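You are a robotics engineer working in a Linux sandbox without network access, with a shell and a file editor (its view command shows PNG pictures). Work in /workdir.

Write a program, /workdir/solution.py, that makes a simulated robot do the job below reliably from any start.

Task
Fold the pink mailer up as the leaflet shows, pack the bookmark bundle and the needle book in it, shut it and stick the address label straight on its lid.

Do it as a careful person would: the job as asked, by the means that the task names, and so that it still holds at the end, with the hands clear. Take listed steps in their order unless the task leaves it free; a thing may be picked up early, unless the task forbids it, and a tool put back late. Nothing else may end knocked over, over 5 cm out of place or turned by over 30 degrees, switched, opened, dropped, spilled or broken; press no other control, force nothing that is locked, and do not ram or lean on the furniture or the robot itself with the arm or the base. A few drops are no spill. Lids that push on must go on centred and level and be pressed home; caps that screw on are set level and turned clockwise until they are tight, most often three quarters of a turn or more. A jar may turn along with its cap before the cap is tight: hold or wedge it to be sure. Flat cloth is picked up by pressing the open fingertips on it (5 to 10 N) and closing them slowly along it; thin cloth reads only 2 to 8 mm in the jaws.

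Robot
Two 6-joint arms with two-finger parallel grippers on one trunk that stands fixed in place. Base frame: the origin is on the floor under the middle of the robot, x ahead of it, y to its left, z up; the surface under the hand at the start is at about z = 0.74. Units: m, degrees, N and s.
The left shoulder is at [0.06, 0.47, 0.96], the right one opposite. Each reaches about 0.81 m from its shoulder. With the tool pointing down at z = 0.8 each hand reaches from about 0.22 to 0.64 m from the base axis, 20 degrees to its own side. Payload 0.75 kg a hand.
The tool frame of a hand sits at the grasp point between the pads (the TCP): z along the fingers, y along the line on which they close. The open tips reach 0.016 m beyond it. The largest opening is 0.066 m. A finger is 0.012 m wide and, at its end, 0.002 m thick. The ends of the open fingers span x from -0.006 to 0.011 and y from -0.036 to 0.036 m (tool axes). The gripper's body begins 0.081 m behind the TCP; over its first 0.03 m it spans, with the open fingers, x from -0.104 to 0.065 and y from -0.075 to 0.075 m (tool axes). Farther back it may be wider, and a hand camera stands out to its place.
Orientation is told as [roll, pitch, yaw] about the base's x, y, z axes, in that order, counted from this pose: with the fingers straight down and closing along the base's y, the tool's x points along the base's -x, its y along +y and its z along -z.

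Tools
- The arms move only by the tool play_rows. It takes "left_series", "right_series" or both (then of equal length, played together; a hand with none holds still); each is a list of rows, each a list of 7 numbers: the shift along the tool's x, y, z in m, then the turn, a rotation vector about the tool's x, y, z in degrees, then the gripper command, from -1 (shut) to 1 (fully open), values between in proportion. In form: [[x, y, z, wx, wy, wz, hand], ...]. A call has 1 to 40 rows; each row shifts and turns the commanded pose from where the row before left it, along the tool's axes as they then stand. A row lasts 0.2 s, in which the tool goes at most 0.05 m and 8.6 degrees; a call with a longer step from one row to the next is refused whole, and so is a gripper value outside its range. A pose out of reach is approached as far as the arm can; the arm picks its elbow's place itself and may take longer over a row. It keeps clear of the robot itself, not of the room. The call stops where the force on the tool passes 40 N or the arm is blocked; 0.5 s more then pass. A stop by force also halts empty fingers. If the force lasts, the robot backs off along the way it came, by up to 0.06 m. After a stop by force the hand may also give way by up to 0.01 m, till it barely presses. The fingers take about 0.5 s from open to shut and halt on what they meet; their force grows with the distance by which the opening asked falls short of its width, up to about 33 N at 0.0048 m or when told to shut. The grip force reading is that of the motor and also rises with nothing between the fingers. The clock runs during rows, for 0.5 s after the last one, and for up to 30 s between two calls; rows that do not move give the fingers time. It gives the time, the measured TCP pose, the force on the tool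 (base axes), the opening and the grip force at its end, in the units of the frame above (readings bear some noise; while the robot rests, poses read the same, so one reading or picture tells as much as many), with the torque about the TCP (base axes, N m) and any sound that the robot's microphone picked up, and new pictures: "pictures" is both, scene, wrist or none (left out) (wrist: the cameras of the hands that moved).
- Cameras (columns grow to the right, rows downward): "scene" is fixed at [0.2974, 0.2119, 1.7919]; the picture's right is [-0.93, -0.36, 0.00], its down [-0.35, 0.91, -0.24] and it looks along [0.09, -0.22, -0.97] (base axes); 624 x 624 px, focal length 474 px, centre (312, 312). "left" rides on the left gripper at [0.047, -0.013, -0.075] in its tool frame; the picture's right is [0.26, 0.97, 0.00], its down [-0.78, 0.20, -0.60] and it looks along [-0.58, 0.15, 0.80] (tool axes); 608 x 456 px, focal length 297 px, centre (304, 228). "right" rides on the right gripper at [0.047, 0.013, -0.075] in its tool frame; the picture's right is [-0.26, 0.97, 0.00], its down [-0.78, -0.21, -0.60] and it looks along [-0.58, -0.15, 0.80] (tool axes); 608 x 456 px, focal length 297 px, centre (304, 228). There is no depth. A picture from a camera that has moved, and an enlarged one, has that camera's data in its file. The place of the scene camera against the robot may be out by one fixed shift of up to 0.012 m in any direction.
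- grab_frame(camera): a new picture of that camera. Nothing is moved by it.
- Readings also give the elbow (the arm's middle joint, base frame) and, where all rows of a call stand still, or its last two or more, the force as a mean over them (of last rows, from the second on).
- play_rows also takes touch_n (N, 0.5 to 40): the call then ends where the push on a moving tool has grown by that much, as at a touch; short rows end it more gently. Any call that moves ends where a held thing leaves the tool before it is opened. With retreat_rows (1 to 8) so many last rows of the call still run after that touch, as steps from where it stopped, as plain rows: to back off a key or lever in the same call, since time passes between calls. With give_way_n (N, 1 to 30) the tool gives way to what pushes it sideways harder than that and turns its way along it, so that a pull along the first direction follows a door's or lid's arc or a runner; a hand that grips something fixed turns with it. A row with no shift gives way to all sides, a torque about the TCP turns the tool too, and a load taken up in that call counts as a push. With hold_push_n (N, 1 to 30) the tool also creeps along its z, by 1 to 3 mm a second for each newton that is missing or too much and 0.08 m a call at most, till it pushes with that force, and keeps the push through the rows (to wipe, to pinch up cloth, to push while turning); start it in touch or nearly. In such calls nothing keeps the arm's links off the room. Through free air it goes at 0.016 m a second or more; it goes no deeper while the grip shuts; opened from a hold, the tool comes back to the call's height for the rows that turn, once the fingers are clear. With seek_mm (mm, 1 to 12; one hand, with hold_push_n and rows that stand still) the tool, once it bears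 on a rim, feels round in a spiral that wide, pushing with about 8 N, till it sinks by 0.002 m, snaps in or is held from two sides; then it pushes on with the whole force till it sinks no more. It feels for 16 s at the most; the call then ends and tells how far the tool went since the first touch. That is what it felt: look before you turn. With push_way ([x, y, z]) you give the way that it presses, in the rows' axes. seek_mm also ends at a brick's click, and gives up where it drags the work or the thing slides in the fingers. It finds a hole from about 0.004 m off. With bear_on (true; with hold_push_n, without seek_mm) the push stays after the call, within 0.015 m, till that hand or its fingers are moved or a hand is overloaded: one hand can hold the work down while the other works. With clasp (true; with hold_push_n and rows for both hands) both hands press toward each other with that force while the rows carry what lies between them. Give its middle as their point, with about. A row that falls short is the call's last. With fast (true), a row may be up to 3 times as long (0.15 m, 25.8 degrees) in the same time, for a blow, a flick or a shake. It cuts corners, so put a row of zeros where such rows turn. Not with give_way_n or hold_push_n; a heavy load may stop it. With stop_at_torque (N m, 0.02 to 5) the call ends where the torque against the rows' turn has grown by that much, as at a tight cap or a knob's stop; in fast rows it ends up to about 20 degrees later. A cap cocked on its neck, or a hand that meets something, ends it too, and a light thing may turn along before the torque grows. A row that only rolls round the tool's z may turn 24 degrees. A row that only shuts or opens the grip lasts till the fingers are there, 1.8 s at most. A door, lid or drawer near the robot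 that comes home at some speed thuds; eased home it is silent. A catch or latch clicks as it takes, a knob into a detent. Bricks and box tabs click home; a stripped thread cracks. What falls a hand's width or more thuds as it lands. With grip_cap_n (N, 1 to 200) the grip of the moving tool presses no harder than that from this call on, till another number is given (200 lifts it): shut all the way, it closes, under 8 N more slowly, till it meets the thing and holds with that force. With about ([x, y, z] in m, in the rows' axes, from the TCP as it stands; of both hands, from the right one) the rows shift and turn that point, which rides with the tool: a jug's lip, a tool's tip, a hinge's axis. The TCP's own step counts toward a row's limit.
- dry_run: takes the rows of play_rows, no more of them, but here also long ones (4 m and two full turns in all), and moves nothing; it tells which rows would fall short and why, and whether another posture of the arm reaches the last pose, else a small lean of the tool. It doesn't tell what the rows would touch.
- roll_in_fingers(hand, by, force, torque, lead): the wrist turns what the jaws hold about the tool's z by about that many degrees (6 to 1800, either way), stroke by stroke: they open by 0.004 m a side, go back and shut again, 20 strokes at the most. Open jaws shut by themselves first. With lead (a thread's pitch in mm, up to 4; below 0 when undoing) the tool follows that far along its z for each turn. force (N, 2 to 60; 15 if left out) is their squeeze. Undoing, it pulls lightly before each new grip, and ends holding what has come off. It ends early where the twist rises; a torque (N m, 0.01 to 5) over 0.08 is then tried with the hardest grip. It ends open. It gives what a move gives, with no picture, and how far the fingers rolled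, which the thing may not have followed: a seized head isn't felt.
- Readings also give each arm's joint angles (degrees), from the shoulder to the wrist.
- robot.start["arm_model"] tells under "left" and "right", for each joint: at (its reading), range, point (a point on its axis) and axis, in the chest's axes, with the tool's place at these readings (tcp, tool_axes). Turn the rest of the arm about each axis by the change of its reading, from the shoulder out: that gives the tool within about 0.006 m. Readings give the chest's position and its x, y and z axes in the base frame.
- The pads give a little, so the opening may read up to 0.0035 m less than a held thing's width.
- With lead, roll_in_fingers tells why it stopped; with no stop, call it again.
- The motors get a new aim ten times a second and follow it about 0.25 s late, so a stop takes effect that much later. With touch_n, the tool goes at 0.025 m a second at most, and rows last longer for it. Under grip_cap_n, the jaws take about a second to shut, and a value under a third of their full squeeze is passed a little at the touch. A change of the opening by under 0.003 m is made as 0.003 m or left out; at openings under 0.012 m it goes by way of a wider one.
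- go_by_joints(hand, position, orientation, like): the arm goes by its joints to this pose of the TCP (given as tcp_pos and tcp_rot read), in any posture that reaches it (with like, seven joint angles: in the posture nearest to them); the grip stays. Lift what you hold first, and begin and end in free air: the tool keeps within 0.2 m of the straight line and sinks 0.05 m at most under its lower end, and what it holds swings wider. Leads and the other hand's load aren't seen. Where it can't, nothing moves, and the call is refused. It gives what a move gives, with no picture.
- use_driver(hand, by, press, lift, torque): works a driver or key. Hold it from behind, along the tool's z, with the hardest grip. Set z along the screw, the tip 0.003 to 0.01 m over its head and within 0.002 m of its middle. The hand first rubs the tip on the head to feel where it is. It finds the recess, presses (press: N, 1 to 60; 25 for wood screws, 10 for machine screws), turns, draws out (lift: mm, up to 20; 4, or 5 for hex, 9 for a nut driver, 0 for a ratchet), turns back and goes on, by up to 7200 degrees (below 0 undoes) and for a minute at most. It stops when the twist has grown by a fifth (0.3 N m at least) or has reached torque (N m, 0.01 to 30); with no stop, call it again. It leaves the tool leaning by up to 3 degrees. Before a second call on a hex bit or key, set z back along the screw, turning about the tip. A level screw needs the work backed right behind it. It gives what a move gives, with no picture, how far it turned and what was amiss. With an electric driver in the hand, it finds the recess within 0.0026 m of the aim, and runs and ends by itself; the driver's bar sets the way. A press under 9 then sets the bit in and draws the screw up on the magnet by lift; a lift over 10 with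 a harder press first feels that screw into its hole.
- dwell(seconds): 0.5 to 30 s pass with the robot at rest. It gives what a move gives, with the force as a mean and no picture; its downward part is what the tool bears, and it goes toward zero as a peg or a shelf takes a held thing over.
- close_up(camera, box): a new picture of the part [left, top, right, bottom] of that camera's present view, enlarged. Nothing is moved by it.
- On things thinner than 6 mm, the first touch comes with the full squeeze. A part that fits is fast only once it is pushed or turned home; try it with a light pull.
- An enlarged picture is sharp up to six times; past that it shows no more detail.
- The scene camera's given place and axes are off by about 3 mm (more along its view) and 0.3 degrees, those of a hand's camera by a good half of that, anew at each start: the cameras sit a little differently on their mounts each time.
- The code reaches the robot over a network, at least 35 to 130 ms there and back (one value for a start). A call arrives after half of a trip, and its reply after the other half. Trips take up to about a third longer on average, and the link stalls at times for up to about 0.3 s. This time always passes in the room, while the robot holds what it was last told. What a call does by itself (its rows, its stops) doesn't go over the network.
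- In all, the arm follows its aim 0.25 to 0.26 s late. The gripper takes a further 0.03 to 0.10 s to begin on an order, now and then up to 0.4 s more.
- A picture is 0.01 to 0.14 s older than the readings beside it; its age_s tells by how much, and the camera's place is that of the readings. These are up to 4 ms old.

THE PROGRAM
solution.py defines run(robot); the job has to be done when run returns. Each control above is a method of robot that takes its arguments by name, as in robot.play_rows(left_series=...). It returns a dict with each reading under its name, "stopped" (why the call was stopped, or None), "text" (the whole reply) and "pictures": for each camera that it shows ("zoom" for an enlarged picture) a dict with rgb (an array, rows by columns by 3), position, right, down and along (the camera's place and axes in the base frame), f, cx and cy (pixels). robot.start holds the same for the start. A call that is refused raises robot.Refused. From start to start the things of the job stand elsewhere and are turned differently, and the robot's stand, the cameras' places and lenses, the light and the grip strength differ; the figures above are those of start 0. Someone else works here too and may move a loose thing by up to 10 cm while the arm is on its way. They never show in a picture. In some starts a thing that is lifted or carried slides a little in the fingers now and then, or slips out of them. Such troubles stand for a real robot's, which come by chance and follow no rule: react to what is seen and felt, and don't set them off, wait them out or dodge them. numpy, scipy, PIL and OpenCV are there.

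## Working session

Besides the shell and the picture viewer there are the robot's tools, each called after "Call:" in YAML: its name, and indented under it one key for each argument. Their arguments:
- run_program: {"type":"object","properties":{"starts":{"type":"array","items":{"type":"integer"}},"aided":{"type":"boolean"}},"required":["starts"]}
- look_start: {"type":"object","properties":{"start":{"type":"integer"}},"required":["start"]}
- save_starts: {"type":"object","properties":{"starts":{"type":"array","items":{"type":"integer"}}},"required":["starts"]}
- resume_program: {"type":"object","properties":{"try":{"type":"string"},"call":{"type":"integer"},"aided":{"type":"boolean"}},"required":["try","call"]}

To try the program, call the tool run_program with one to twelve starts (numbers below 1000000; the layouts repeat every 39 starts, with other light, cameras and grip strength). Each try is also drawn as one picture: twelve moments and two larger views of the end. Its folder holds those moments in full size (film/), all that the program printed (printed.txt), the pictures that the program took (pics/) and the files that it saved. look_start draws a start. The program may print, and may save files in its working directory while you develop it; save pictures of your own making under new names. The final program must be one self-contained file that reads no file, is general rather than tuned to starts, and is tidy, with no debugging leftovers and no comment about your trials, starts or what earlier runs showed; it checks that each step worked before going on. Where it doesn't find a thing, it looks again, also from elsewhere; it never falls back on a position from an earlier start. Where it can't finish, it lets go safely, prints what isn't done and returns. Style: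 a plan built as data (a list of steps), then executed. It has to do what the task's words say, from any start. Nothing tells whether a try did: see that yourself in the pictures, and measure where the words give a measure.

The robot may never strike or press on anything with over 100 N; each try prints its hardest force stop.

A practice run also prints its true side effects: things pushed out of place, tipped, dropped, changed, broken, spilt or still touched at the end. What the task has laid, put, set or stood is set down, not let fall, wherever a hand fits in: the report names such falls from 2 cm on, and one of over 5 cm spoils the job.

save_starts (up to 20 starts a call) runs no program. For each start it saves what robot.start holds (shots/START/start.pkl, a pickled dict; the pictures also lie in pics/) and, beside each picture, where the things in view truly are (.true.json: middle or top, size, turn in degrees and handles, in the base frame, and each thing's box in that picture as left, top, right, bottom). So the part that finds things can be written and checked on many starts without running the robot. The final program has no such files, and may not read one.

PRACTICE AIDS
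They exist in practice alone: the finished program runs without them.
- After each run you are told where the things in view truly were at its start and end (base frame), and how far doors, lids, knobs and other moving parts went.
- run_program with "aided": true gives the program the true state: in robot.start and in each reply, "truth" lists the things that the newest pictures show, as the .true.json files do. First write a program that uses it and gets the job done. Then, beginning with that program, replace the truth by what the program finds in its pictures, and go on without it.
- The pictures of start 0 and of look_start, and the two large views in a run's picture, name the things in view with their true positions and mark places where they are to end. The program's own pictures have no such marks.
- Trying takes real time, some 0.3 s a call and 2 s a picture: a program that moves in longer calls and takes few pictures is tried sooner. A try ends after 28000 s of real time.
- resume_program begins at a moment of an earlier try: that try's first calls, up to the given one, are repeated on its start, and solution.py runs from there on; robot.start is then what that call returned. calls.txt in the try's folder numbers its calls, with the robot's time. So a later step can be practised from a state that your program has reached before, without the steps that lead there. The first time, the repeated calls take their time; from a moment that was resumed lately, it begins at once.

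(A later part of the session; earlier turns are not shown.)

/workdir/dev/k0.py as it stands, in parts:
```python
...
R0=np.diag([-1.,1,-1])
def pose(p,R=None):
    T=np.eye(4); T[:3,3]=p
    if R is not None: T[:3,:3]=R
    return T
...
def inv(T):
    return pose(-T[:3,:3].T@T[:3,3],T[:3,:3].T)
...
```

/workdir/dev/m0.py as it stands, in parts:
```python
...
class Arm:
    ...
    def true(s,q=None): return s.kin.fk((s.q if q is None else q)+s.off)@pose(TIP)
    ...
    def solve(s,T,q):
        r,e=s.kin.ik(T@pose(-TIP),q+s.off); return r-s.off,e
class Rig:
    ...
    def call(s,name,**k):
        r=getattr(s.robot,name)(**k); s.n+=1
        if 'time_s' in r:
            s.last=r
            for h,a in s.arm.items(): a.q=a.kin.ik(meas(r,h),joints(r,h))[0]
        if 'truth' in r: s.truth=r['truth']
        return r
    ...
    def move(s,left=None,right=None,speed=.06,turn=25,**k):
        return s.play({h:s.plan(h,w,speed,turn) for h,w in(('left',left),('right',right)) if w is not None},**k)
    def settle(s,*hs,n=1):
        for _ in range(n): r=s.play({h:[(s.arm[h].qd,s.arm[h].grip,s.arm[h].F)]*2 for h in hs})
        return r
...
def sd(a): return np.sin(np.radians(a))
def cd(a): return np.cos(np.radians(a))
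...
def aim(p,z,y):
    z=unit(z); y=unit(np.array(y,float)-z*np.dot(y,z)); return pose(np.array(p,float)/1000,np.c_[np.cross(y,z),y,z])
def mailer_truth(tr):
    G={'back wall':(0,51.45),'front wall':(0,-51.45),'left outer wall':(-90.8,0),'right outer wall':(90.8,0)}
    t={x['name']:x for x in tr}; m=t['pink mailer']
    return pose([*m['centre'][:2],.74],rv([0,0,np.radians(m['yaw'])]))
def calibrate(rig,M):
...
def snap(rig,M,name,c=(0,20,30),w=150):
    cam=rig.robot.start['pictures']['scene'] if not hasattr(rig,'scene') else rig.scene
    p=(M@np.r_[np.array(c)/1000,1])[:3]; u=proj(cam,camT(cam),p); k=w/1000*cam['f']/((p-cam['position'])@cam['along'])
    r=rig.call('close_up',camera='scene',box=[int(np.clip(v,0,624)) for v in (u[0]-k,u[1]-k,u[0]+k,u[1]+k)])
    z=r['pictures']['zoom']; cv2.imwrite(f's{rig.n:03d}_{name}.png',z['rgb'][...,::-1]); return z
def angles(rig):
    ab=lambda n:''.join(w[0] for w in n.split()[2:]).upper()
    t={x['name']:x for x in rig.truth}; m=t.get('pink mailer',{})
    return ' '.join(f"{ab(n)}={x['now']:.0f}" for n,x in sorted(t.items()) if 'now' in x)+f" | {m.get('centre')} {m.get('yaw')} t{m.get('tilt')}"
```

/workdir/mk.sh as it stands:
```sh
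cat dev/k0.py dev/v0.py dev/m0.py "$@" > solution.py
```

```bash
cd /workdir; cat dev/k0.py dev/v0.py dev/m0.py
```

```text
import numpy as np, pickle, time
from scipy.spatial.transform import Rotation as Rot
np.set_printoptions(precision=4,suppress=True,linewidth=160)
R0=np.diag([-1.,1,-1])
def pose(p,R=None):
    T=np.eye(4); T[:3,3]=p
    if R is not None: T[:3,:3]=R
    return T
def rpy(r,p,y): return Rot.from_euler('xyz',[r,p,y],degrees=True).as_matrix()@R0
def to_rpy(R): return Rot.from_matrix(R@R0).as_euler('xyz',degrees=True)
def rv(v): return Rot.from_rotvec(v).as_matrix()
def logR(R): return Rot.from_matrix(R).as_rotvec()
def inv(T):
    return pose(-T[:3,:3].T@T[:3,3],T[:3,:3].T)
def ortho(R):
    u,_,v=np.linalg.svd(R); return u@v
class Kin:
    def __init__(s,m,chest):
        ix=[0,1,3,4,5,6]
        s.at=np.radians(np.array(m['at'])[ix]); s.rng=np.radians(np.array(m['range'])[ix])
        s.pt=np.array(m['point'])[ix]+np.array([0,0,0.96]); a=np.array(m['axis'])[ix]; s.ax=a/np.linalg.norm(a,axis=1)[:,None]
        s.T0=pose(np.array(m['tcp'])+np.array([0,0,0.96]),ortho(np.array(m['tool_axes']).T))
    def fk(s,q,jac=False):
        T=np.eye(4); A=[];P=[]
        for i in range(6):
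            A.append(T[:3,:3]@s.ax[i]); P.append(T[:3,:3]@s.pt[i]+T[:3,3])
            R=rv(s.ax[i]*(q[i]-s.at[i])); T=T@pose(s.pt[i]-R@s.pt[i],R)
        T=T@s.T0
        if not jac: return T
        A=np.array(A);P=np.array(P)
        return T,np.vstack([np.cross(A,T[:3,3]-P).T,A.T])
    def ik(s,T,q):
        q=q.copy()
        for _ in range(40):
            F,J=s.fk(q,True); e=np.r_[T[:3,3]-F[:3,3],0.2*logR(T[:3,:3]@F[:3,:3].T)]
            if np.linalg.norm(e)<1e-6: break
            J=J*np.array([1,1,1,.2,.2,.2])[:,None]
            d=np.linalg.solve(J.T@J+1e-5*np.eye(6),J.T@e); d*=min(1,0.4/np.abs(d).max())
            q=np.clip(q+d,s.rng[:,0],s.rng[:,1])
        return q,np.linalg.norm(e)
def meas(r,h): return pose(r[h+'_tcp_pos'],rpy(*r[h+'_tcp_rot']))
def joints(r,h): return np.radians(np.array(r[h+'_joint angles'])[[0,1,3,4,5,6]])
def interp(A,B,t): return pose(A[:3,3]*(1-t)+B[:3,3]*t,A[:3,:3]@rv(t*logR(A[:3,:3].T@B[:3,:3])))
def row(A,B,g):
    D=inv(A)@B; return [*map(float,D[:3,3]),*map(float,np.degrees(logR(D[:3,:3]))),float(g)]
import cv2
from scipy.spatial import cKDTree
from scipy.ndimage import map_coordinates
HALF=[(0,-99.3),(5.5,-100.8),(9.5,-104.8),(11,-110.3),(88,-110.3),(88,-108.2),(109.5,-106.7),(134.6,-92.3),(134.6,-58.8),(130.5,-54.5),(130.5,-53),(150.3,-53),(150.3,-48.7),(213.3,-45.6),(213.3,-10),(216.2,-8),(216.2,8),(213.3,10),(213.3,45.6),(150.3,48.7),(150.3,53),(130.5,53),(130.5,54.5),(134.6,58.8),(134.6,92.3),(109.5,106.7),(88,108.2),(88,110.8),(86.5,113.7),(94.7,117),(102.7,122.2),(112.7,131.6),(120.6,141.6),(129.1,155),(129.1,185.5),(80,203),(80,210),(74.8,210),(74.8,241),(73,248.8),(68.2,255.8),(61.2,260.3),(53,262)]
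OUT=np.array(HALF+[(-x,y) for x,y in HALF[::-1]][:-1])/1000
SLOT=np.array([(82,-10.7),(82,10.7),(86.3,10.7),(86.3,-10.7)])/1000
def camT(c): return pose(c['position'],ortho(np.c_[c['right'],c['down'],c['along']]))
def proj(c,T,P):
    d=(P-T[:3,3])@T[:3,:3]; return d[...,:2]/np.maximum(d[...,2:],1e-3)*c['f']+[c['cx']-.5,c['cy']-.5]
def samples(poly,step=0.001):
    P=[];D=[]
    for a,b in zip(poly,np.roll(poly,-1,0)):
        l=np.linalg.norm(b-a); n=max(1,int(l/step)); t=(np.arange(n)+.5)/n
        P.append(a+np.outer(t,b-a)); D.append(np.tile((b-a)/l,(n,1)))
    return np.vstack(P),np.vstack(D)
def edge_points(rgb):
    im=cv2.GaussianBlur(rgb.astype('f4'),(0,0),1.0); F=im[...,0]-im[...,1]; S=im.sum(2)+30; H=F/S
    gx=cv2.Sobel(F,cv2.CV_32F,1,0)/8; gy=cv2.Sobel(F,cv2.CV_32F,0,1)/8; g=np.hypot(gx,gy)
    v,u=np.nonzero(g>6); n=-np.c_[gx[v,u],gy[v,u]]/g[v,u][:,None]; p=np.c_[u,v].astype(float)
    at=lambda I,q: map_coordinates(I,[q[:,1],q[:,0]],order=1,mode='nearest')
    a,b,c=at(g,p-n),g[v,u],at(g,p+n); k=(b>=a)&(b>c)
    p=p+n*(0.5*(a-c)/np.minimum(a-2*b+c,-1e-6))[:,None]
    k&=(at(H,p-3*n)>0.04)&(at(H,p+3.5*n)<-0.04)&(at(S,p-3*n)>250)
    return p[k],n[k]
def fit_flat(c,T,M,z=0.0026):
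    p,n=edge_points(c['rgb'])
    P,D=zip(*[samples(x) for x in (OUT,SLOT,(SLOT*[-1,1])[::-1])]); P=np.vstack(P);D=np.vstack(D)
    P=np.c_[P,0*P[:,0]+z]@M[:3,:3].T+M[:3,3]; D=np.c_[D,0*D[:,0]]@M[:3,:3].T
    T0=T; x=np.zeros(6); mk=lambda x:T0@pose(x[:3],rv(x[3:]))
    for s in [25,25,20,15,10,8,6,4,3,2,1.5,1,1,.7,.7,.7]:
        T=mk(x); u=proj(c,T,P); t=proj(c,T,P+1e-4*D)-u; t/=np.linalg.norm(t,axis=1)[:,None]+1e-12; N=np.c_[-t[:,1],t[:,0]]
        W=3*s+4
        d,j=cKDTree(np.c_[u,N*W]).query(np.c_[p,n*W])
        res=lambda x:((proj(c,mk(x),P[j])-p)*N[j]).sum(1)
        r=res(x); w=1/(1+(r/s)**2)**2*(d<4*s+3)
        J=np.stack([(res(x+1e-6*e)-r)/1e-6 for e in np.eye(6)],1)
        pr=np.diag(1/np.array([.01]*3+[.07]*3)**2)*(5*s)**2
        x=x-np.linalg.solve(J.T@(w[:,None]*J)+pr,J.T@(w*r)+pr@x)
    cov=np.linalg.inv(J.T@(w[:,None]*J)+1e-3*np.eye(6))*1.0
    return mk(x),w.mean(),len(p),np.sqrt((w*r*r).sum()/w.sum()),cov,(u,p)
from scipy.optimize import least_squares
PLAY=np.radians([.13,.60,.35,.12,.12,.10])
STIFF=np.array([150,530,450,156,74,21.])
TIP=np.array([0.0025,0,0.016])
HANDS=('left','right')
class Arm:
    def __init__(s,h,st):
        s.h=h; s.kin=Kin(st['arm_model'][h],0); s.off=np.zeros(6); s.sgn=np.zeros(6); s.F=np.zeros(3); s.mount=np.eye(4)
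        s.cmd=meas(st,h); s.q=s.kin.ik(s.cmd,joints(st,h))[0]; s.qc=s.q.copy(); s.qd=s.q.copy(); s.grip=1.0 if st[h+'_opening']>.06 else -1.
    def true(s,q=None): return s.kin.fk((s.q if q is None else q)+s.off)@pose(TIP)
    def want(s): return s.true(s.qd)
    def solve(s,T,q):
        r,e=s.kin.ik(T@pose(-TIP),q+s.off); return r-s.off,e
class Rig:
    def __init__(s,robot):
        s.robot=robot; s.arm={h:Arm(h,robot.start) for h in HANDS}; s.last=robot.start; s.n=0; s.log=[]
    def call(s,name,**k):
        r=getattr(s.robot,name)(**k); s.n+=1
        if 'time_s' in r:
            s.last=r
            for h,a in s.arm.items(): a.q=a.kin.ik(meas(r,h),joints(r,h))[0]
        if 'truth' in r: s.truth=r['truth']
        return r
    def play(s,paths,free=True,hold=0,**opt):
        """paths: hand -> list of (q,grip,force), one per row"""
        n=max(len(p) for p in paths.values())+hold
        paths={h:p+[p[-1]]*(n-len(p)) for h,p in paths.items()}
        for k in range(0,n,40):
            ser={};pred={}
            for h,p in paths.items():
                a=s.arm[h]; rows=[]; q=a.q.copy()
                for qd,g,F in p[k:k+40]:
                    d=qd-q; mv=np.abs(d)>np.radians(.03); load=np.zeros(6)
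                    if np.any(F):
                        T,J=a.kin.fk(qd,True); load=(J[:3].T@F+J[3:].T@np.cross(T[:3,:3]@TIP,F))/STIFF
                        d=np.where(np.abs(qd-a.qd)>np.radians(.03),qd-a.qd,load); mv=np.abs(d)>1e-4
                    a.sgn=np.where(mv,np.sign(d),a.sgn); q=np.where(mv,qd,q)
                    a.qc=qd+PLAY*a.sgn+load
                    T=a.kin.fk(a.qc); rows.append(row(a.cmd,T,g)); a.cmd=T; a.grip=g; a.qd=qd; a.F=F
                ser[h+'_series']=rows; pred[h]=q
            r=s.call('play_rows',**ser,**opt)
            if 'short' in r['text']: print(s.n,[l for l in r['text'].split('\n') if 'short' in l])
            if r['stopped']:
                print('STOP',s.n,r['stopped'])
                for h in paths: a=s.arm[h]; a.cmd=meas(r,h); a.qc=a.q.copy(); a.qd=a.q.copy(); a.F=np.zeros(3)
                return r
            for h in paths:
                a=s.arm[h]; s.log.append(dict(n=s.n,h=h,q=a.q.copy(),qc=a.qc.copy(),qd=a.qd.copy(),pred=pred[h],rows=len(rows),F=r[h+'_contact_force'],t=r['time_s']))
                if (free is True or (free and h in free)) and k+40>=n and not np.any(a.F):
                    a.qc=a.qc+0.7*(a.q-pred[h]); a.cmd=a.kin.fk(a.qc)
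        return r
    def plan(s,h,way,speed=.06,turn=25):
        """way: list of poses, grips (number) or forces (3-tuples)"""
        a=s.arm[h]; q=a.qd; A=a.true(q); g=a.grip; F=a.F; out=[]
        for w in way:
            if isinstance(w,(int,float)): g=w; out+=[(q,g,F)]*3; continue
            if np.shape(w)==(3,): out+=[(q,g,F+(np.array(w)-F)*t) for t in (.33,.67,1)]; F=np.array(w,float); continue
            n=int(np.ceil(max(np.linalg.norm(w[:3,3]-A[:3,3])/(speed*.2),np.degrees(np.linalg.norm(logR(A[:3,:3].T@w[:3,:3])))/(turn*.2),1)))
            for i in range(1,n+1):
                q,e=a.solve(interp(A,w,i/n),q); out.append((q,g,F))
                if e>1e-3: print('UNREACH',h,round(e*1000),np.degrees(q).round())
            A=w
        return out
    def move(s,left=None,right=None,speed=.06,turn=25,**k):
        return s.play({h:s.plan(h,w,speed,turn) for h,w in(('left',left),('right',right)) if w is not None},**k)
    def settle(s,*hs,n=1):
        for _ in range(n): r=s.play({h:[(s.arm[h].qd,s.arm[h].grip,s.arm[h].F)]*2 for h in hs})
        return r
    def err(s,h): a=s.arm[h]; return (a.true()[:3,3]-a.want()[:3,3])*1000
def sd(a): return np.sin(np.radians(a))
def cd(a): return np.cos(np.radians(a))
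def unit(v): v=np.array(v,float); return v/np.linalg.norm(v)
def aim(p,z,y):
    z=unit(z); y=unit(np.array(y,float)-z*np.dot(y,z)); return pose(np.array(p,float)/1000,np.c_[np.cross(y,z),y,z])
def mailer_truth(tr):
    G={'back wall':(0,51.45),'front wall':(0,-51.45),'left outer wall':(-90.8,0),'right outer wall':(90.8,0)}
    t={x['name']:x for x in tr}; m=t['pink mailer']
    return pose([*m['centre'][:2],.74],rv([0,0,np.radians(m['yaw'])]))
def calibrate(rig,M):
    views=[]
    for (X,Y,Z,tilt,yaw,pit) in [(130,20,120,10,0,0),(110,-30,110,35,10,25),(120,60,130,25,70,10),(140,0,100,20,-35,20)]:
        way={}
        for h,sg in zip(HANDS,(1,-1)):
            p=(M@[-sg*X/1000,Y/1000,Z/1000,1])[:3]
            way[h]=[pose(p,Rot.from_euler('zyx',[-sg*yaw,pit,-sg*tilt],degrees=True).as_matrix()@R0)]
        r=rig.move(**way,speed=.15,turn=35,hold=3,pictures='wrist')
        for h in HANDS:
            c=r['pictures'][h]; T,w,n,rms,cov,_=fit_flat(c,camT(c),M)
            if w>.4: views.append((h,rig.arm[h].q.copy(),inv(meas(r,h))@camT(c),T,cov))
            else: print('bad view',h,w,n)
    def err(x,v):
        h,q,C,T,cov=v; y=x[:12] if h=='left' else x[12:24]
        D=inv(rig.arm[h].kin.fk(q+y[:6])@C@pose(y[6:9],rv(y[9:])))@M@pose([x[24],x[25],0],rv([0,0,x[26]]))@inv(M)@T
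        return np.r_[D[:3,3],logR(D[:3,:3])]
    W=[np.linalg.cholesky(np.linalg.inv(v[4]+np.diag([5e-4]*3+[1.5e-3]*3)**2)).T for v in views]
    sig=np.r_[np.tile(np.r_[np.radians([.4,.4,.5,1,1,4]),[.0015]*3,[.003]*3],2),.0005,.0005,.006]
    s=least_squares(lambda x:np.r_[np.concatenate([w@err(x,v) for w,v in zip(W,views)]),x/sig],np.zeros(27),x_scale=sig); x=s.x
    for h,y in zip(HANDS,(x[:12],x[12:24])):
        rig.arm[h].off=y[:6]; rig.arm[h].mount=pose(y[6:9],rv(y[9:])); print(h,np.degrees(y[:6]).round(2),(y[6:9]*1000).round(1))
    print('cal cost',s.cost,x[24:])
    return M@pose([x[24],x[25],0],rv([0,0,x[26]]))
def save(rig,name='state.pkl',**k):
    pickle.dump(dict(arm={h:{n:v for n,v in a.__dict__.items() if n!='kin'} for h,a in rig.arm.items()},n=rig.n,**k),open(name,'wb'))
def snap(rig,M,name,c=(0,20,30),w=150):
    cam=rig.robot.start['pictures']['scene'] if not hasattr(rig,'scene') else rig.scene
    p=(M@np.r_[np.array(c)/1000,1])[:3]; u=proj(cam,camT(cam),p); k=w/1000*cam['f']/((p-cam['position'])@cam['along'])
    r=rig.call('close_up',camera='scene',box=[int(np.clip(v,0,624)) for v in (u[0]-k,u[1]-k,u[0]+k,u[1]+k)])
    z=r['pictures']['zoom']; cv2.imwrite(f's{rig.n:03d}_{name}.png',z['rgb'][...,::-1]); return z
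def angles(rig):
    ab=lambda n:''.join(w[0] for w in n.split()[2:]).upper()
    t={x['name']:x for x in rig.truth}; m=t.get('pink mailer',{})
    return ' '.join(f"{ab(n)}={x['now']:.0f}" for n,x in sorted(t.items()) if 'now' in x)+f" | {m.get('centre')} {m.get('yaw')} t{m.get('tilt')}"
```

```bash
cd /workdir; cat dev/e4.py; cat dev/mont.py; cat last.sh; ls runs; ls start0/pics
```

```text
def run(robot):
    rig=Rig(robot); M=calibrate(rig,mailer_truth(robot.start['truth']))
    def show(tag,c=(0,-40,30),w=110):
        snap(rig,M,tag,c,w); rig.call('grab_frame',camera='scene')
        t={x['name']:x for x in rig.truth}
        print(rig.n,tag,t.get('pink mailer front wall',{}).get('now'),t['pink mailer']['centre'],t['pink mailer']['yaw'],(inv(M)@rig.arm['right'].true()@[0,.033,0,1])[:3].round(4)*1000,rig.last['right_contact_force'])
        return t.get('pink mailer front wall',{}).get('now',0)
    T0=rig.arm['right'].cmd
    for z in (.75,.78,.8,.83,.86,.9,.93):
        for x in np.arange(.3,.05,-.01):
            t=rig.call('dry_run',right_series=[row(T0,pose([.3,-.15,z],R0),1),row(pose([.3,-.15,z],R0),pose([x,-.15,z],R0),1)])['text']
            if 'short' in t: print(z,round(x,3),t[40:110]); break
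    L=lambda z:M@aim((-55,25,z),(.7,-.2,-1),(-1,0,0))
    def R(Y,Z,t=30,X=60):
        return M@aim((X,Y,Z),(0,sd(t),-cd(t)),(0,-1,0))@pose([0,-.033,0])
    rig.move(left=[-1,L(60)],right=[R(-120,90),R(-120,30)],speed=.12,turn=35)
    rig.move(left=[L(8)],right=[R(-118,6)],speed=.04); rig.settle('left','right')
    rig.move(left=[L(3),(0,0,-10)],speed=.02,free=False)
    arc=lambda a,r,t=30:R(-51.5-r*cd(a),r*sd(a),t)
    for t,p in [(28,-106),(10,-106),(28,-103),(10,-103),(28,-100)]:
        rig.move(right=[R(-118,20,t),R(-118,6,t)],speed=.04); rig.settle('right')
        rig.move(right=[R(-118,0,t),(0,0,-2),R(p,0,t)],speed=.02,free=False); rig.settle('right'); show(f'push{t}{p}',(60,-105,5),30)
        rig.move(right=[(0,0,0),R(p,8,t),R(p+2,16,t)],speed=.02,free=False)
        if show('lift',(60,-105,5),30)>5: break
    rig.move(right=[arc(20,50,t),arc(30,48,20)],speed=.03); show('lift30')
    for top in (60,90,110,130):
        a0=30 if top==60 else 20
        rig.move(right=[arc(a,48,20) for a in range(a0,top+1,10)],speed=.05); show(f'to{top}')
        rig.move(right=[arc(a,48,20) for a in range(top,19,-10)],speed=.06); show(f'back{top}')
    rig.call('dwell',seconds=20); show('wait')
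import sys,glob
from PIL import Image, ImageDraw
# usage: mont.py out cols scale files...
out,cols,sc=sys.argv[1],int(sys.argv[2]),float(sys.argv[3]); fs=sys.argv[4:]
ims=[Image.open(f).convert('RGB') for f in fs]
ims=[i.resize((int(i.width*sc),int(i.height*sc)),Image.LANCZOS) for i in ims]
w=max(i.width for i in ims);h=max(i.height for i in ims)
M=Image.new('RGB',(w*cols,h*((len(ims)+cols-1)//cols)))
for k,(i,f) in enumerate(zip(ims,fs)):
    ImageDraw.Draw(i).text((3,3),f.split('/')[-1][:-4],fill=(255,255,0),font_size=14,stroke_width=1,stroke_fill=0); M.paste(i,((k%cols)*w,(k//cols)*h))
M.save(out)
cd /workdir/runs; cd $(ls -d [0-9]* | tail -1); pwd
003_start2
004_start24
005_start24
006_start14
007_start14
007_start16
007_start31
008_start26
009_start24
010_start31
011_start24
012_start24
013_start24
000_left.json
000_left.png
000_right.json
000_right.png
000_scene.json
000_scene.png
```

View /workdir/start0/pics/000_scene.png

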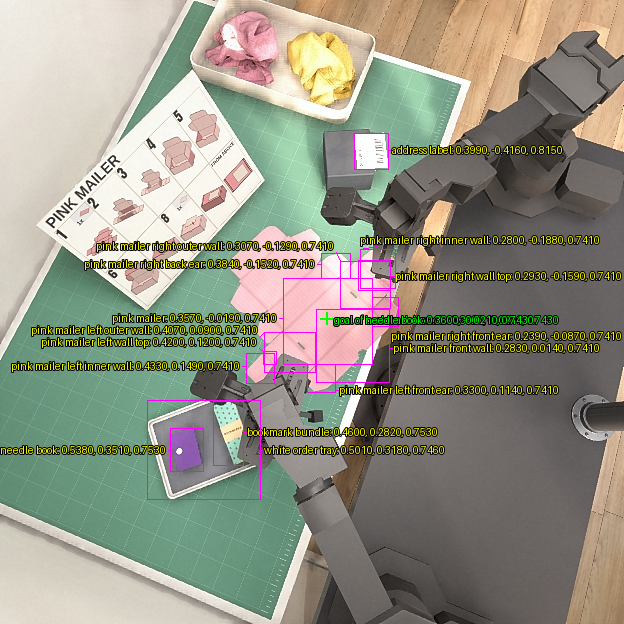

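```bash
cd /workdir; ls runs/013_start24 runs/013_start24/* | head -70; ls tmp pics | head -80; cat runs/013_start24/printed.txt
```

```text
runs/013_start24/calls.txt
runs/013_start24/film.png
runs/013_start24/printed.txt
runs/013_start24/s132_push28-106.png
runs/013_start24/s135_lift.png
runs/013_start24/s141_push10-106.png
runs/013_start24/s144_lift.png
runs/013_start24/s150_push28-103.png
runs/013_start24/s153_lift.png
runs/013_start24/s159_push10-103.png
runs/013_start24/s162_lift.png
runs/013_start24/s168_push28-100.png
runs/013_start24/s171_lift.png
runs/013_start24/s174_lift30.png
runs/013_start24/s177_to60.png
runs/013_start24/s180_back60.png
runs/013_start24/s183_to90.png
runs/013_start24/s186_back90.png
runs/013_start24/s189_to110.png
runs/013_start24/s192_back110.png
runs/013_start24/s195_to130.png
runs/013_start24/s198_back130.png
runs/013_start24/s201_wait.png
runs/013_start24/solution.py

runs/013_start24:
calls.txt
film
film.png
pics
printed.txt
s132_push28-106.png
s135_lift.png
s141_push10-106.png
s144_lift.png
s150_push28-103.png
s153_lift.png
s159_push10-103.png
s162_lift.png
s168_push28-100.png
s171_lift.png
s174_lift30.png
s177_to60.png
s180_back60.png
s183_to90.png
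s186_back90.png
s189_to110.png
s192_back110.png
s195_to130.png
s198_back130.png
s201_wait.png
solution.py

runs/013_start24/film:
00_0s.png
01_18s.png
02_34s.png
03_43s.png
04_50s.png
05_59s.png
06_68s.png
07_73s.png
08_79s.png
09_84s.png
10_93s.png
11_113s.png

runs/013_start24/pics:
000_left.json
000_left.png
pics:

tmp:
a.png
b.png
cal.py
cal2.py
fr.py
g.py
geo.py
leaf.png
m0.png
m18.png
m27.png
m36.png
m9.png
mall.png
ortho.npy
ortho.py
st.py
left [ 1.7  -0.05  0.25 -3.85 -0.96  2.33] [-1.  -0.1  2.4]
right [-0.17 -0.39  0.59  1.95 -2.49 -1.01] [-0.3  0.1  1.7]
cal cost 67.83680080608654 [-0.0012  0.0016  0.0048]
0.75 0.23 2: the arm would meet the robot's body; short by 0.006 m and 0.0 degre
0.78 0.2 2: the arm would meet the robot's body; short by 0.004 m and 0.0 degre
0.8 0.19 2: the arm would meet the robot's body; short by 0.003 m and 0.0 degre
0.83 0.18 2: the arm would meet the robot's body; short by 0.006 m and 0.0 degre
133 push28-106 -0.0 [0.38, 0.101, 0.741] -79.0 [  57.  -109.8   -0.1] [-2.8, -1.9, 6.8]
136 lift 0.2 [0.38, 0.101, 0.741] -79.0 [  61.1 -104.8   10.5] [0.4, 0.3, -7.5]
142 push10-106 0.2 [0.38, 0.101, 0.741] -79.0 [  57.8 -110.8   -0.5] [-3.0, -3.3, 5.8]
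145 lift 0.2 [0.38, 0.101, 0.741] -79.0 [  61.2 -105.     9.7] [0.2, 0.2, -6.8]
151 push28-103 0.1 [0.38, 0.101, 0.741] -79.0 [  57.6 -107.8   -0.4] [-0.8, -0.3, 4.2]
154 lift 0.1 [0.38, 0.101, 0.741] -79.0 [  61.7 -102.3   12.1] [0.9, 0.2, -7.7]
160 push10-103 0.1 [0.38, 0.101, 0.741] -79.0 [  55.4 -110.1   -0.5] [-2.7, -1.3, 5.9]
163 lift 0.1 [0.381, 0.101, 0.741] -79.0 [  60.4 -103.6    9.9] [0.2, 0.0, -7.9]
169 push28-100 0.1 [0.381, 0.101, 0.741] -79.0 [  56.8 -107.3   -0.3] [-1.4, 0.1, 7.4]
172 lift 0.1 [0.381, 0.101, 0.741] -79.0 [ 61.9 -99.6  10. ] [0.4, 1.1, -7.2]
175 lift30 0.1 [0.381, 0.101, 0.741] -79.0 [ 61.3 -93.7  23.6] [-6.4, -15.0, 1.7]
178 to60 0.1 [0.381, 0.101, 0.741] -79.0 [ 59.6 -76.   40.5] [-6.5, -15.7, 1.9]
181 back60 0.1 [0.381, 0.101, 0.741] -79.0 [ 58.8 -97.2  17.7] [1.1, 3.2, 4.6]
184 to90 0.1 [0.381, 0.101, 0.741] -79.0 [ 59.7 -52.1  46.5] [-8.2, -17.6, 0.8]
187 back90 0.1 [0.381, 0.101, 0.741] -79.0 [ 59.3 -95.6  18.7] [0.6, 1.6, 4.0]
190 to110 0.1 [0.381, 0.101, 0.741] -79.0 [ 61.1 -35.3  43.4] [-9.4, -18.4, 1.1]
193 back110 0.1 [0.381, 0.101, 0.741] -79.0 [ 58.9 -96.4  15.4] [1.9, 4.5, 2.8]
196 to130 0.1 [0.381, 0.101, 0.741] -79.0 [ 60.  -20.8  37.5] [-11.3, -19.8, 2.0]
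199 back130 0.1 [0.381, 0.101, 0.741] -79.0 [ 59.6 -96.4  18.1] [0.1, 3.6, 4.8]
202 wait 0.1 [0.381, 0.101, 0.741] -79.0 [ 61.2 -98.1  13.8] [-0.2, -1.5, 1.7]
```

View /workdir/tmp/leaf.png

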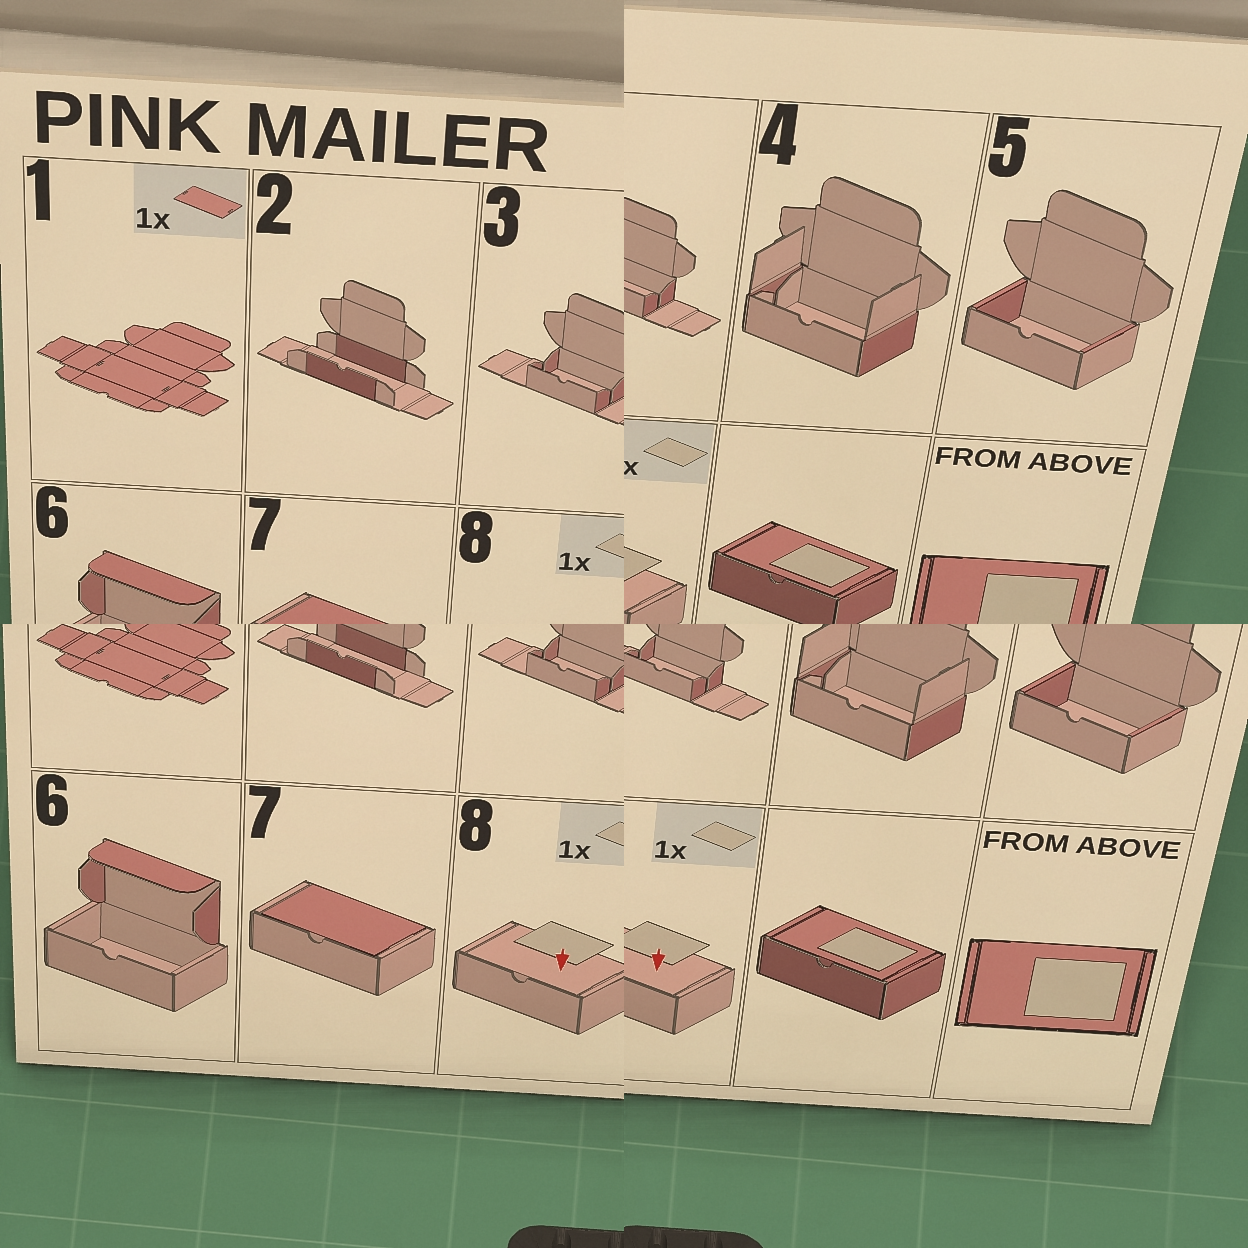

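View /workdir/runs/013_start24/s168_push28-100.png

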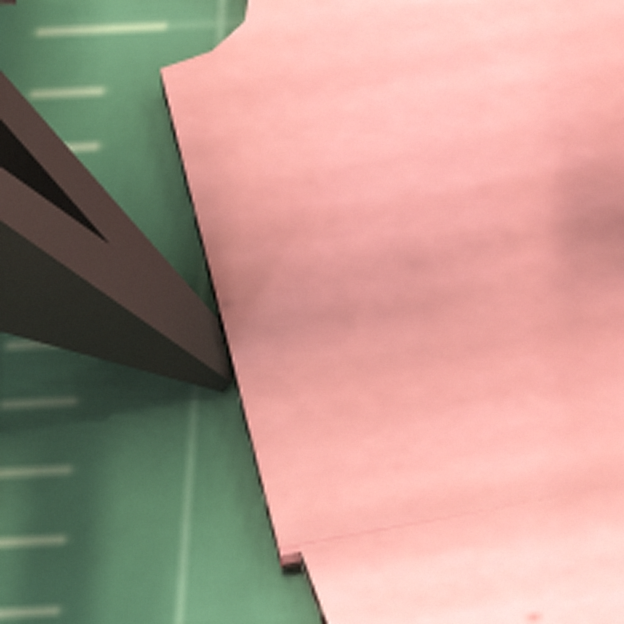

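View /workdir/runs/013_start24/film.png

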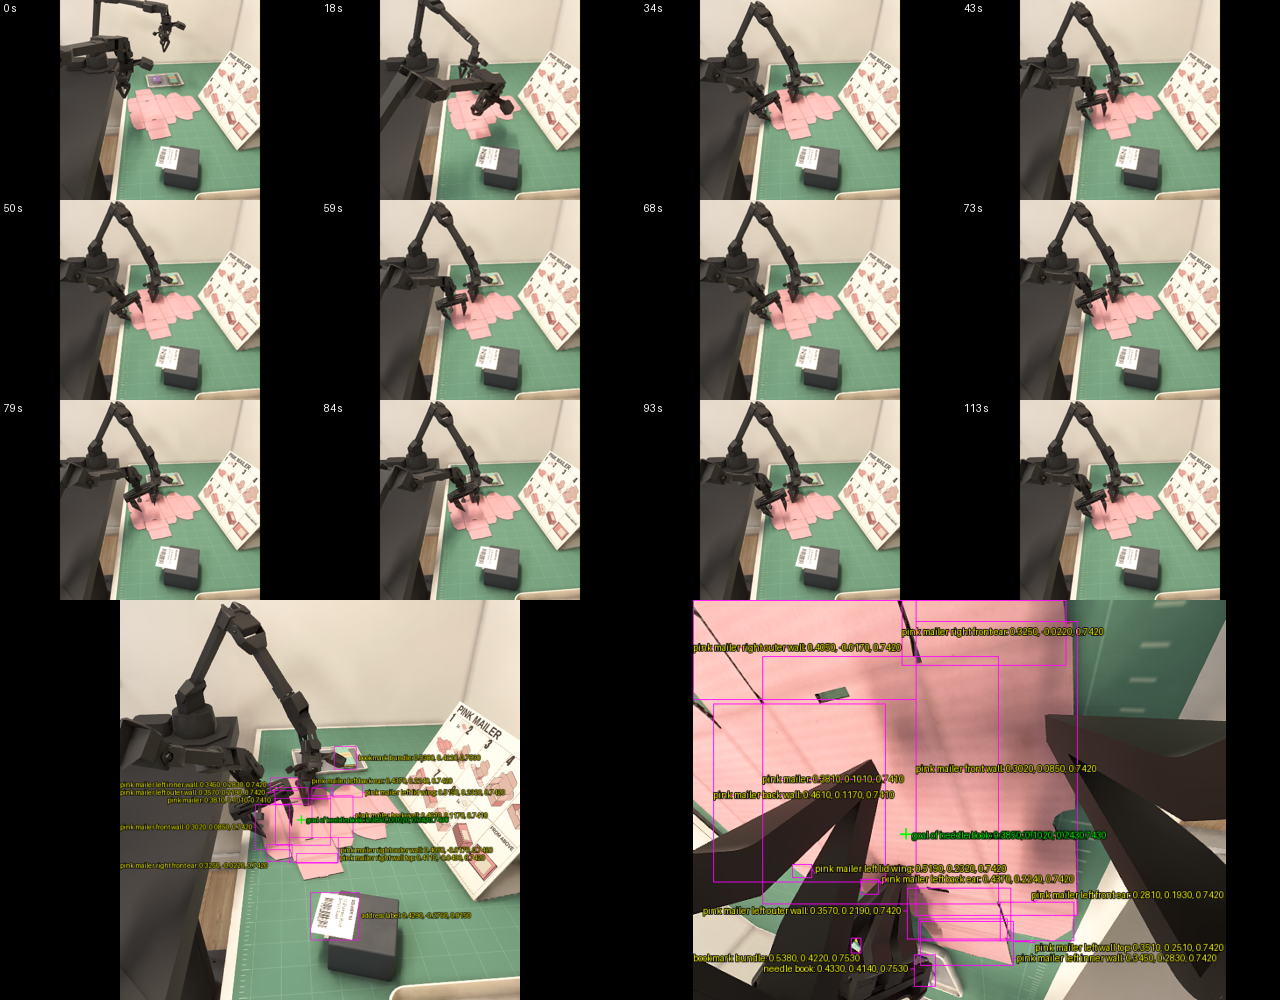

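```bash
cd /workdir; cat > dev/e6.py <<'E'
def run(robot):
    rig=Rig(robot); M=calibrate(rig,mailer_truth(robot.start['truth']))
    def st():
        rig.call('grab_frame',camera='right')
        t={x['name']:x for x in rig.truth}; g=lambda n:t.get('pink mailer '+n,{}).get('now')
        p=(inv(M)@rig.arm['right'].true()@[0,-.033,0,1])[:3]*1000
        return g('right front ear'),g('front wall'),round(p[0],1),round(p[2],1)
    L=lambda z:M@aim((-20,0,z),(.7,-.2,-1),(-1,0,0))
    def R(X,Z,t,Y=-75): return M@aim((X,Y,Z),(-sd(t),0,-cd(t)),(-1,0,0))@pose([0,.033,0])
    rig.move(left=[-1,L(60)],right=[R(150,90,30),R(150,30,45)],speed=.12,turn=35)
    rig.move(left=[L(8)],speed=.04); rig.settle('left')
    rig.move(left=[L(3),(0,0,-12)],speed=.02,free=False)
    for t in (60,45,25):
        rig.move(right=[R(145,20,t),R(143,6,t)],speed=.04); rig.settle('right')
        rig.move(right=[R(143,0,t),(0,0,-3)],speed=.02,free=False); o=[]
        for X in (136,133,130,127,124):
            rig.move(right=[R(X,0,t)],speed=.02,free=False); o.append(st())
            if (o[-1][0] or 0)>4: break
        print(t,'push',*o); snap(rig,M,f'push{t}',(130,-75,5),40); o=[]
        for Z in (2,4,6,8,11,14,18):
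            rig.move(right=[R(X,Z,t)],speed=.01,free=False); o.append(st())
        print(t,'lift',*o); snap(rig,M,f'lift{t}',(130,-75,5),40)
        rig.move(right=[(0,0,0),R(150,25,t)],speed=.04); print(st(),angles(rig)[-40:])
E
sh mk.sh dev/e6.py
```

```text
(no output)
```

Call:
run_program:
  starts: [24]
  aided: true

```text
start 24: the program ran to its end; ended at 75 s after 101 calls; force stops 0; side effects: order box is still touched; picture: runs/014_start24/film.png
truly, at the start (base frame, m): pink mailer middle [0.38, 0.101, 0.741], turned -79.0 degrees; bookmark bundle middle [0.538, 0.422, 0.753], turned -84.0 degrees; pink mailer inside top [0.384, 0.102, 0.743], turned -79.0 degrees; needle book middle [0.433, 0.414, 0.753], turned -90.0 degrees; address label middle [0.429, -0.276, 0.815], turned -107.0 degrees; pink mailer right front ear middle [0.322, -0.022, 0.741], turned to -0.0 degrees (shut 90.0, open 0.0); pink mailer right outer wall middle [0.402, -0.017, 0.741], turned to -0.0 degrees (shut 90.0, open 0.0); pink mailer front wall middle [0.301, 0.086, 0.741], turned to 0.0 degrees (shut 90.0, open 0.0); pink mailer right wall top middle [0.409, -0.05, 0.741], turned to -0.0 degrees (shut 90.0, open 0.0); pink mailer right inner wall middle [0.414, -0.081, 0.741], turned to -0.0 degrees (shut 90.0, open 0.0); white order tray middle [0.483, 0.418, 0.746], turned -86.0 degrees; pink mailer left lid wing middle [0.519, 0.23, 0.741], turned to 0.0 degrees (shut 90.0, open 0.0); pink mailer left back ear middle [0.437, 0.224, 0.741], turned to 0.0 degrees (shut 90.0, open 0.0); pink mailer left inner wall middle [0.345, 0.283, 0.741], turned to -0.0 degrees (shut 90.0, open 0.0); pink mailer right back ear middle [0.479, 0.008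, 0.741], turned to 0.0 degrees (shut 90.0, open 0.0); pink mailer left wall top middle [0.351, 0.252, 0.741], turned to -0.0 degrees (shut 90.0, open 0.0)
truly, at the end (base frame, m): pink mailer middle [0.38, 0.103, 0.741], turned -80.0 degrees; bookmark bundle middle [0.538, 0.422, 0.753], turned -84.0 degrees; pink mailer inside top [0.384, 0.103, 0.743], turned -80.0 degrees; needle book middle [0.433, 0.414, 0.753], turned -90.0 degrees; address label middle [0.429, -0.276, 0.815], turned -107.0 degrees; pink mailer right front ear middle [0.321, -0.019, 0.742], turned to 0.4 degrees (shut 90.0, open 0.0); pink mailer back wall middle [0.46, 0.117, 0.741], turned to 0.0 degrees (shut 90.0, open 0.0); pink mailer right outer wall middle [0.401, -0.016, 0.741], turned to 0.0 degrees (shut 90.0, open 0.0); pink mailer right wall top middle [0.407, -0.048, 0.742], turned to -0.0 degrees (shut 90.0, open 0.0); pink mailer front wall middle [0.301, 0.089, 0.741], turned to 0.0 degrees (shut 90.0, open 0.0); pink mailer left outer wall middle [0.359, 0.221, 0.741], turned to 0.0 degrees (shut 90.0, open 0.0); pink mailer right inner wall middle [0.412, -0.08, 0.742], turned to -0.0 degrees (shut 90.0, open 0.0); pink mailer left back ear middle [0.44, 0.225, 0.742], turned to 0.0 degrees (shut 90.0, open 0.0); pink mailer left front ear middle [0.283, 0.197, 0.742], turned to 0.0 degrees (shut 90.0, open 0.0); pink mailer left wall top middle [0.354, 0.254, 0.742], turned to -0.0 degrees (shut 90.0, open 0.0); pink mailer right back ear middle [0.477, 0.008, 0.742], turned to 0.0 degrees (shut 90.0, open 0.0)
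truly, parts that move: pink mailer right front ear turns from 90 (shut) to 0 (open) degrees: -0 at the start, -0 to 10.3 on the way, 0.4 at the end; pink mailer right outer wall turns from 90 (shut) to 0 (open) degrees: -0 at the start, -0 to -0 on the way, 0 at the end; pink mailer front wall turns from 90 (shut) to 0 (open) degrees: 0 at the start, 0 to 0 on the way, 0 at the end; pink mailer right wall top turns from 90 (shut) to 0 (open) degrees: -0 at the start, -0 to -0 on the way, -0 at the end; pink mailer right inner wall turns from 90 (shut) to 0 (open) degrees: -0 at the start, -0 to -0 on the way, -0 at the end; pink mailer left lid wing turns from 90 (shut) to 0 (open) degrees: 0 at the start, 0 to 0 on the way, 0 at the end; pink mailer left back ear turns from 90 (shut) to 0 (open) degrees: 0 at the start, 0 to 0 on the way, 0 at the end; pink mailer left inner wall turns from 90 (shut) to 0 (open) degrees: -0 at the start, -0 to -0 on the way, -0 at the end
left [ 1.7  -0.08  0.27 -3.86 -0.97  2.33] [-1.  -0.3  2.4]
right [-0.19 -0.41  0.6   1.97 -2.48 -1.03] [-0.2  0.1  1.8]
cal cost 67.13935256778666 [-0.0013  0.0016  0.0049]
60 push (0.0, 0.0, np.float64(141.6), np.float64(1.1)) (0.0, 0.0, np.float64(139.1), np.float64(1.2)) (0.0, 0.0, np.float64(137.0), np.float64(1.4)) (0.0, 0.0, np.float64(136.0), np.float64(1.4)) (0.0, 0.0, np.float64(135.2), np.float64(1.4))
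60 lift (0.0, 0.0, np.float64(135.1), np.float64(1.4)) (0.0, 0.0, np.float64(135.1), np.float64(1.5)) (0.0, 0.0, np.float64(134.7), np.float64(1.6)) (0.0, 0.0, np.float64(134.9), np.float64(1.4)) (0.7, 0.0, np.float64(134.7), np.float64(2.9)) (4.8, 0.0, np.float64(134.4), np.float64(6.3)) (10.2, 0.0, np.float64(133.7), np.float64(10.6))
(0.0, 0.0, np.float64(150.3), np.float64(24.2)) 0 RWT=-0 | [0.38, 0.102, 0.741] -80.0 t0
45 push (0.0, 0.0, np.float64(141.4), np.float64(1.0)) (0.0, 0.0, np.float64(138.8), np.float64(0.9)) (0.0, 0.0, np.float64(136.9), np.float64(1.0)) (0.0, 0.0, np.float64(135.0), np.float64(1.1)) (0.0, 0.0, np.float64(134.1), np.float64(1.1))
45 lift (0.0, 0.0, np.float64(134.2), np.float64(1.0)) (0.0, 0.0, np.float64(134.3), np.float64(1.1)) (0.0, 0.0, np.float64(134.1), np.float64(1.1)) (0.0, 0.0, np.float64(134.1), np.float64(1.1)) (-0.0, 0.0, np.float64(132.7), np.float64(3.6)) (0.0, 0.0, np.float64(125.9), np.float64(6.9)) (0.0, 0.0, np.float64(125.5), np.float64(10.5))
(0.0, 0.0, np.float64(150.5), np.float64(22.9)) 0 RWT=-0 | [0.38, 0.102, 0.741] -80.0 t0
25 push (0.0, 0.0, np.float64(142.0), np.float64(0.5)) (0.0, 0.0, np.float64(139.3), np.float64(0.5)) (0.0, 0.0, np.float64(137.5), np.float64(0.5)) (0.0, 0.0, np.float64(135.2), np.float64(0.5)) (-0.0, 0.0, np.float64(133.6), np.float64(0.3))
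25 lift (0.0, 0.0, np.float64(133.5), np.float64(0.2)) (0.0, 0.0, np.float64(133.5), np.float64(0.3)) (0.0, 0.0, np.float64(133.6), np.float64(0.2)) (0.0, 0.0, np.float64(133.7), np.float64(0.4)) (1.2, 0.0, np.float64(133.5), np.float64(1.4)) (3.5, 0.0, np.float64(133.6), np.float64(3.4)) (0.4, 0.0, np.float64(128.1), np.float64(8.1))
(0.4, 0.0, np.float64(150.5), np.float64(19.9)) 0 RWT=-0 | [0.38, 0.103, 0.741] -80.0 t0
```

```bash
cd /workdir; cat > dev/e7.py <<'E'
def run(robot):
    rig=Rig(robot); M=calibrate(rig,mailer_truth(robot.start['truth']))
    def st(h='left'):
        rig.call('grab_frame',camera='scene')
        t={x['name']:x for x in rig.truth}; g=lambda n:t.get('pink mailer '+n,{}).get('now')
        w=rig.last[h+'_opening']/2; T=inv(M)@rig.arm[h].true()
        a,b=(T@[0,-w,0,1])[1:3]*1000,(T@[0,w,0,1])[1:3]*1000
        return f"[{g('front wall')} w{w*2000:.1f} a{a[0]:.1f},{a[1]:.1f} b{b[0]:.1f},{b[1]:.1f} g{rig.last[h+'_gripper_force']}]"
    # inner finger is at tool +y
    def P(Z,t,w=.066,Y=-47,X=-45): return M@aim((X,Y,Z),(0,-sd(t),-cd(t)),(0,1,0))@pose([0,-w/2,0])
    rig.move(right=[pose([.33,-.25,.95],R0)],left=[M@aim((-45,-80,100),(0,0,-1),(-1,0,0)),P(100,0),P(30,-2)],speed=.12,turn=35)
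    print(np.degrees(rig.arm['left'].q).round())
    rig.move(left=[P(10,-2)],speed=.04); rig.settle('left'); print(st())
    rig.move(left=[P(2.6,-2),(0,0,-12)],speed=.02,free=False); print(st())
    rig.move(left=[-1,-1,-1],free=False,grip_cap_n=5); print(st()); snap(rig,M,'pinch',(-45,-80,10),60)
    w=rig.last['left_opening']
    rig.arm['left'].qd=rig.arm['left'].solve(P(2.6,-2,w,Y=-47-(66-w*1000)/2),rig.arm['left'].qd)[0]
    for t in (2,6,10,15,20,30,40):
        rig.move(left=[P(2.6,t,w,Y=-47-(66-w*1000)/2)],speed=.02,turn=15,free=False); print(t,st())
    snap(rig,M,'up',(-45,-80,10),60)
    rig.move(left=[1,1],free=False,grip_cap_n=200); print(st())
    rig.move(left=[(0,0,0),P(60,20)]); print(st())
E
sh mk.sh dev/e7.py
```

```text
(no output)
```

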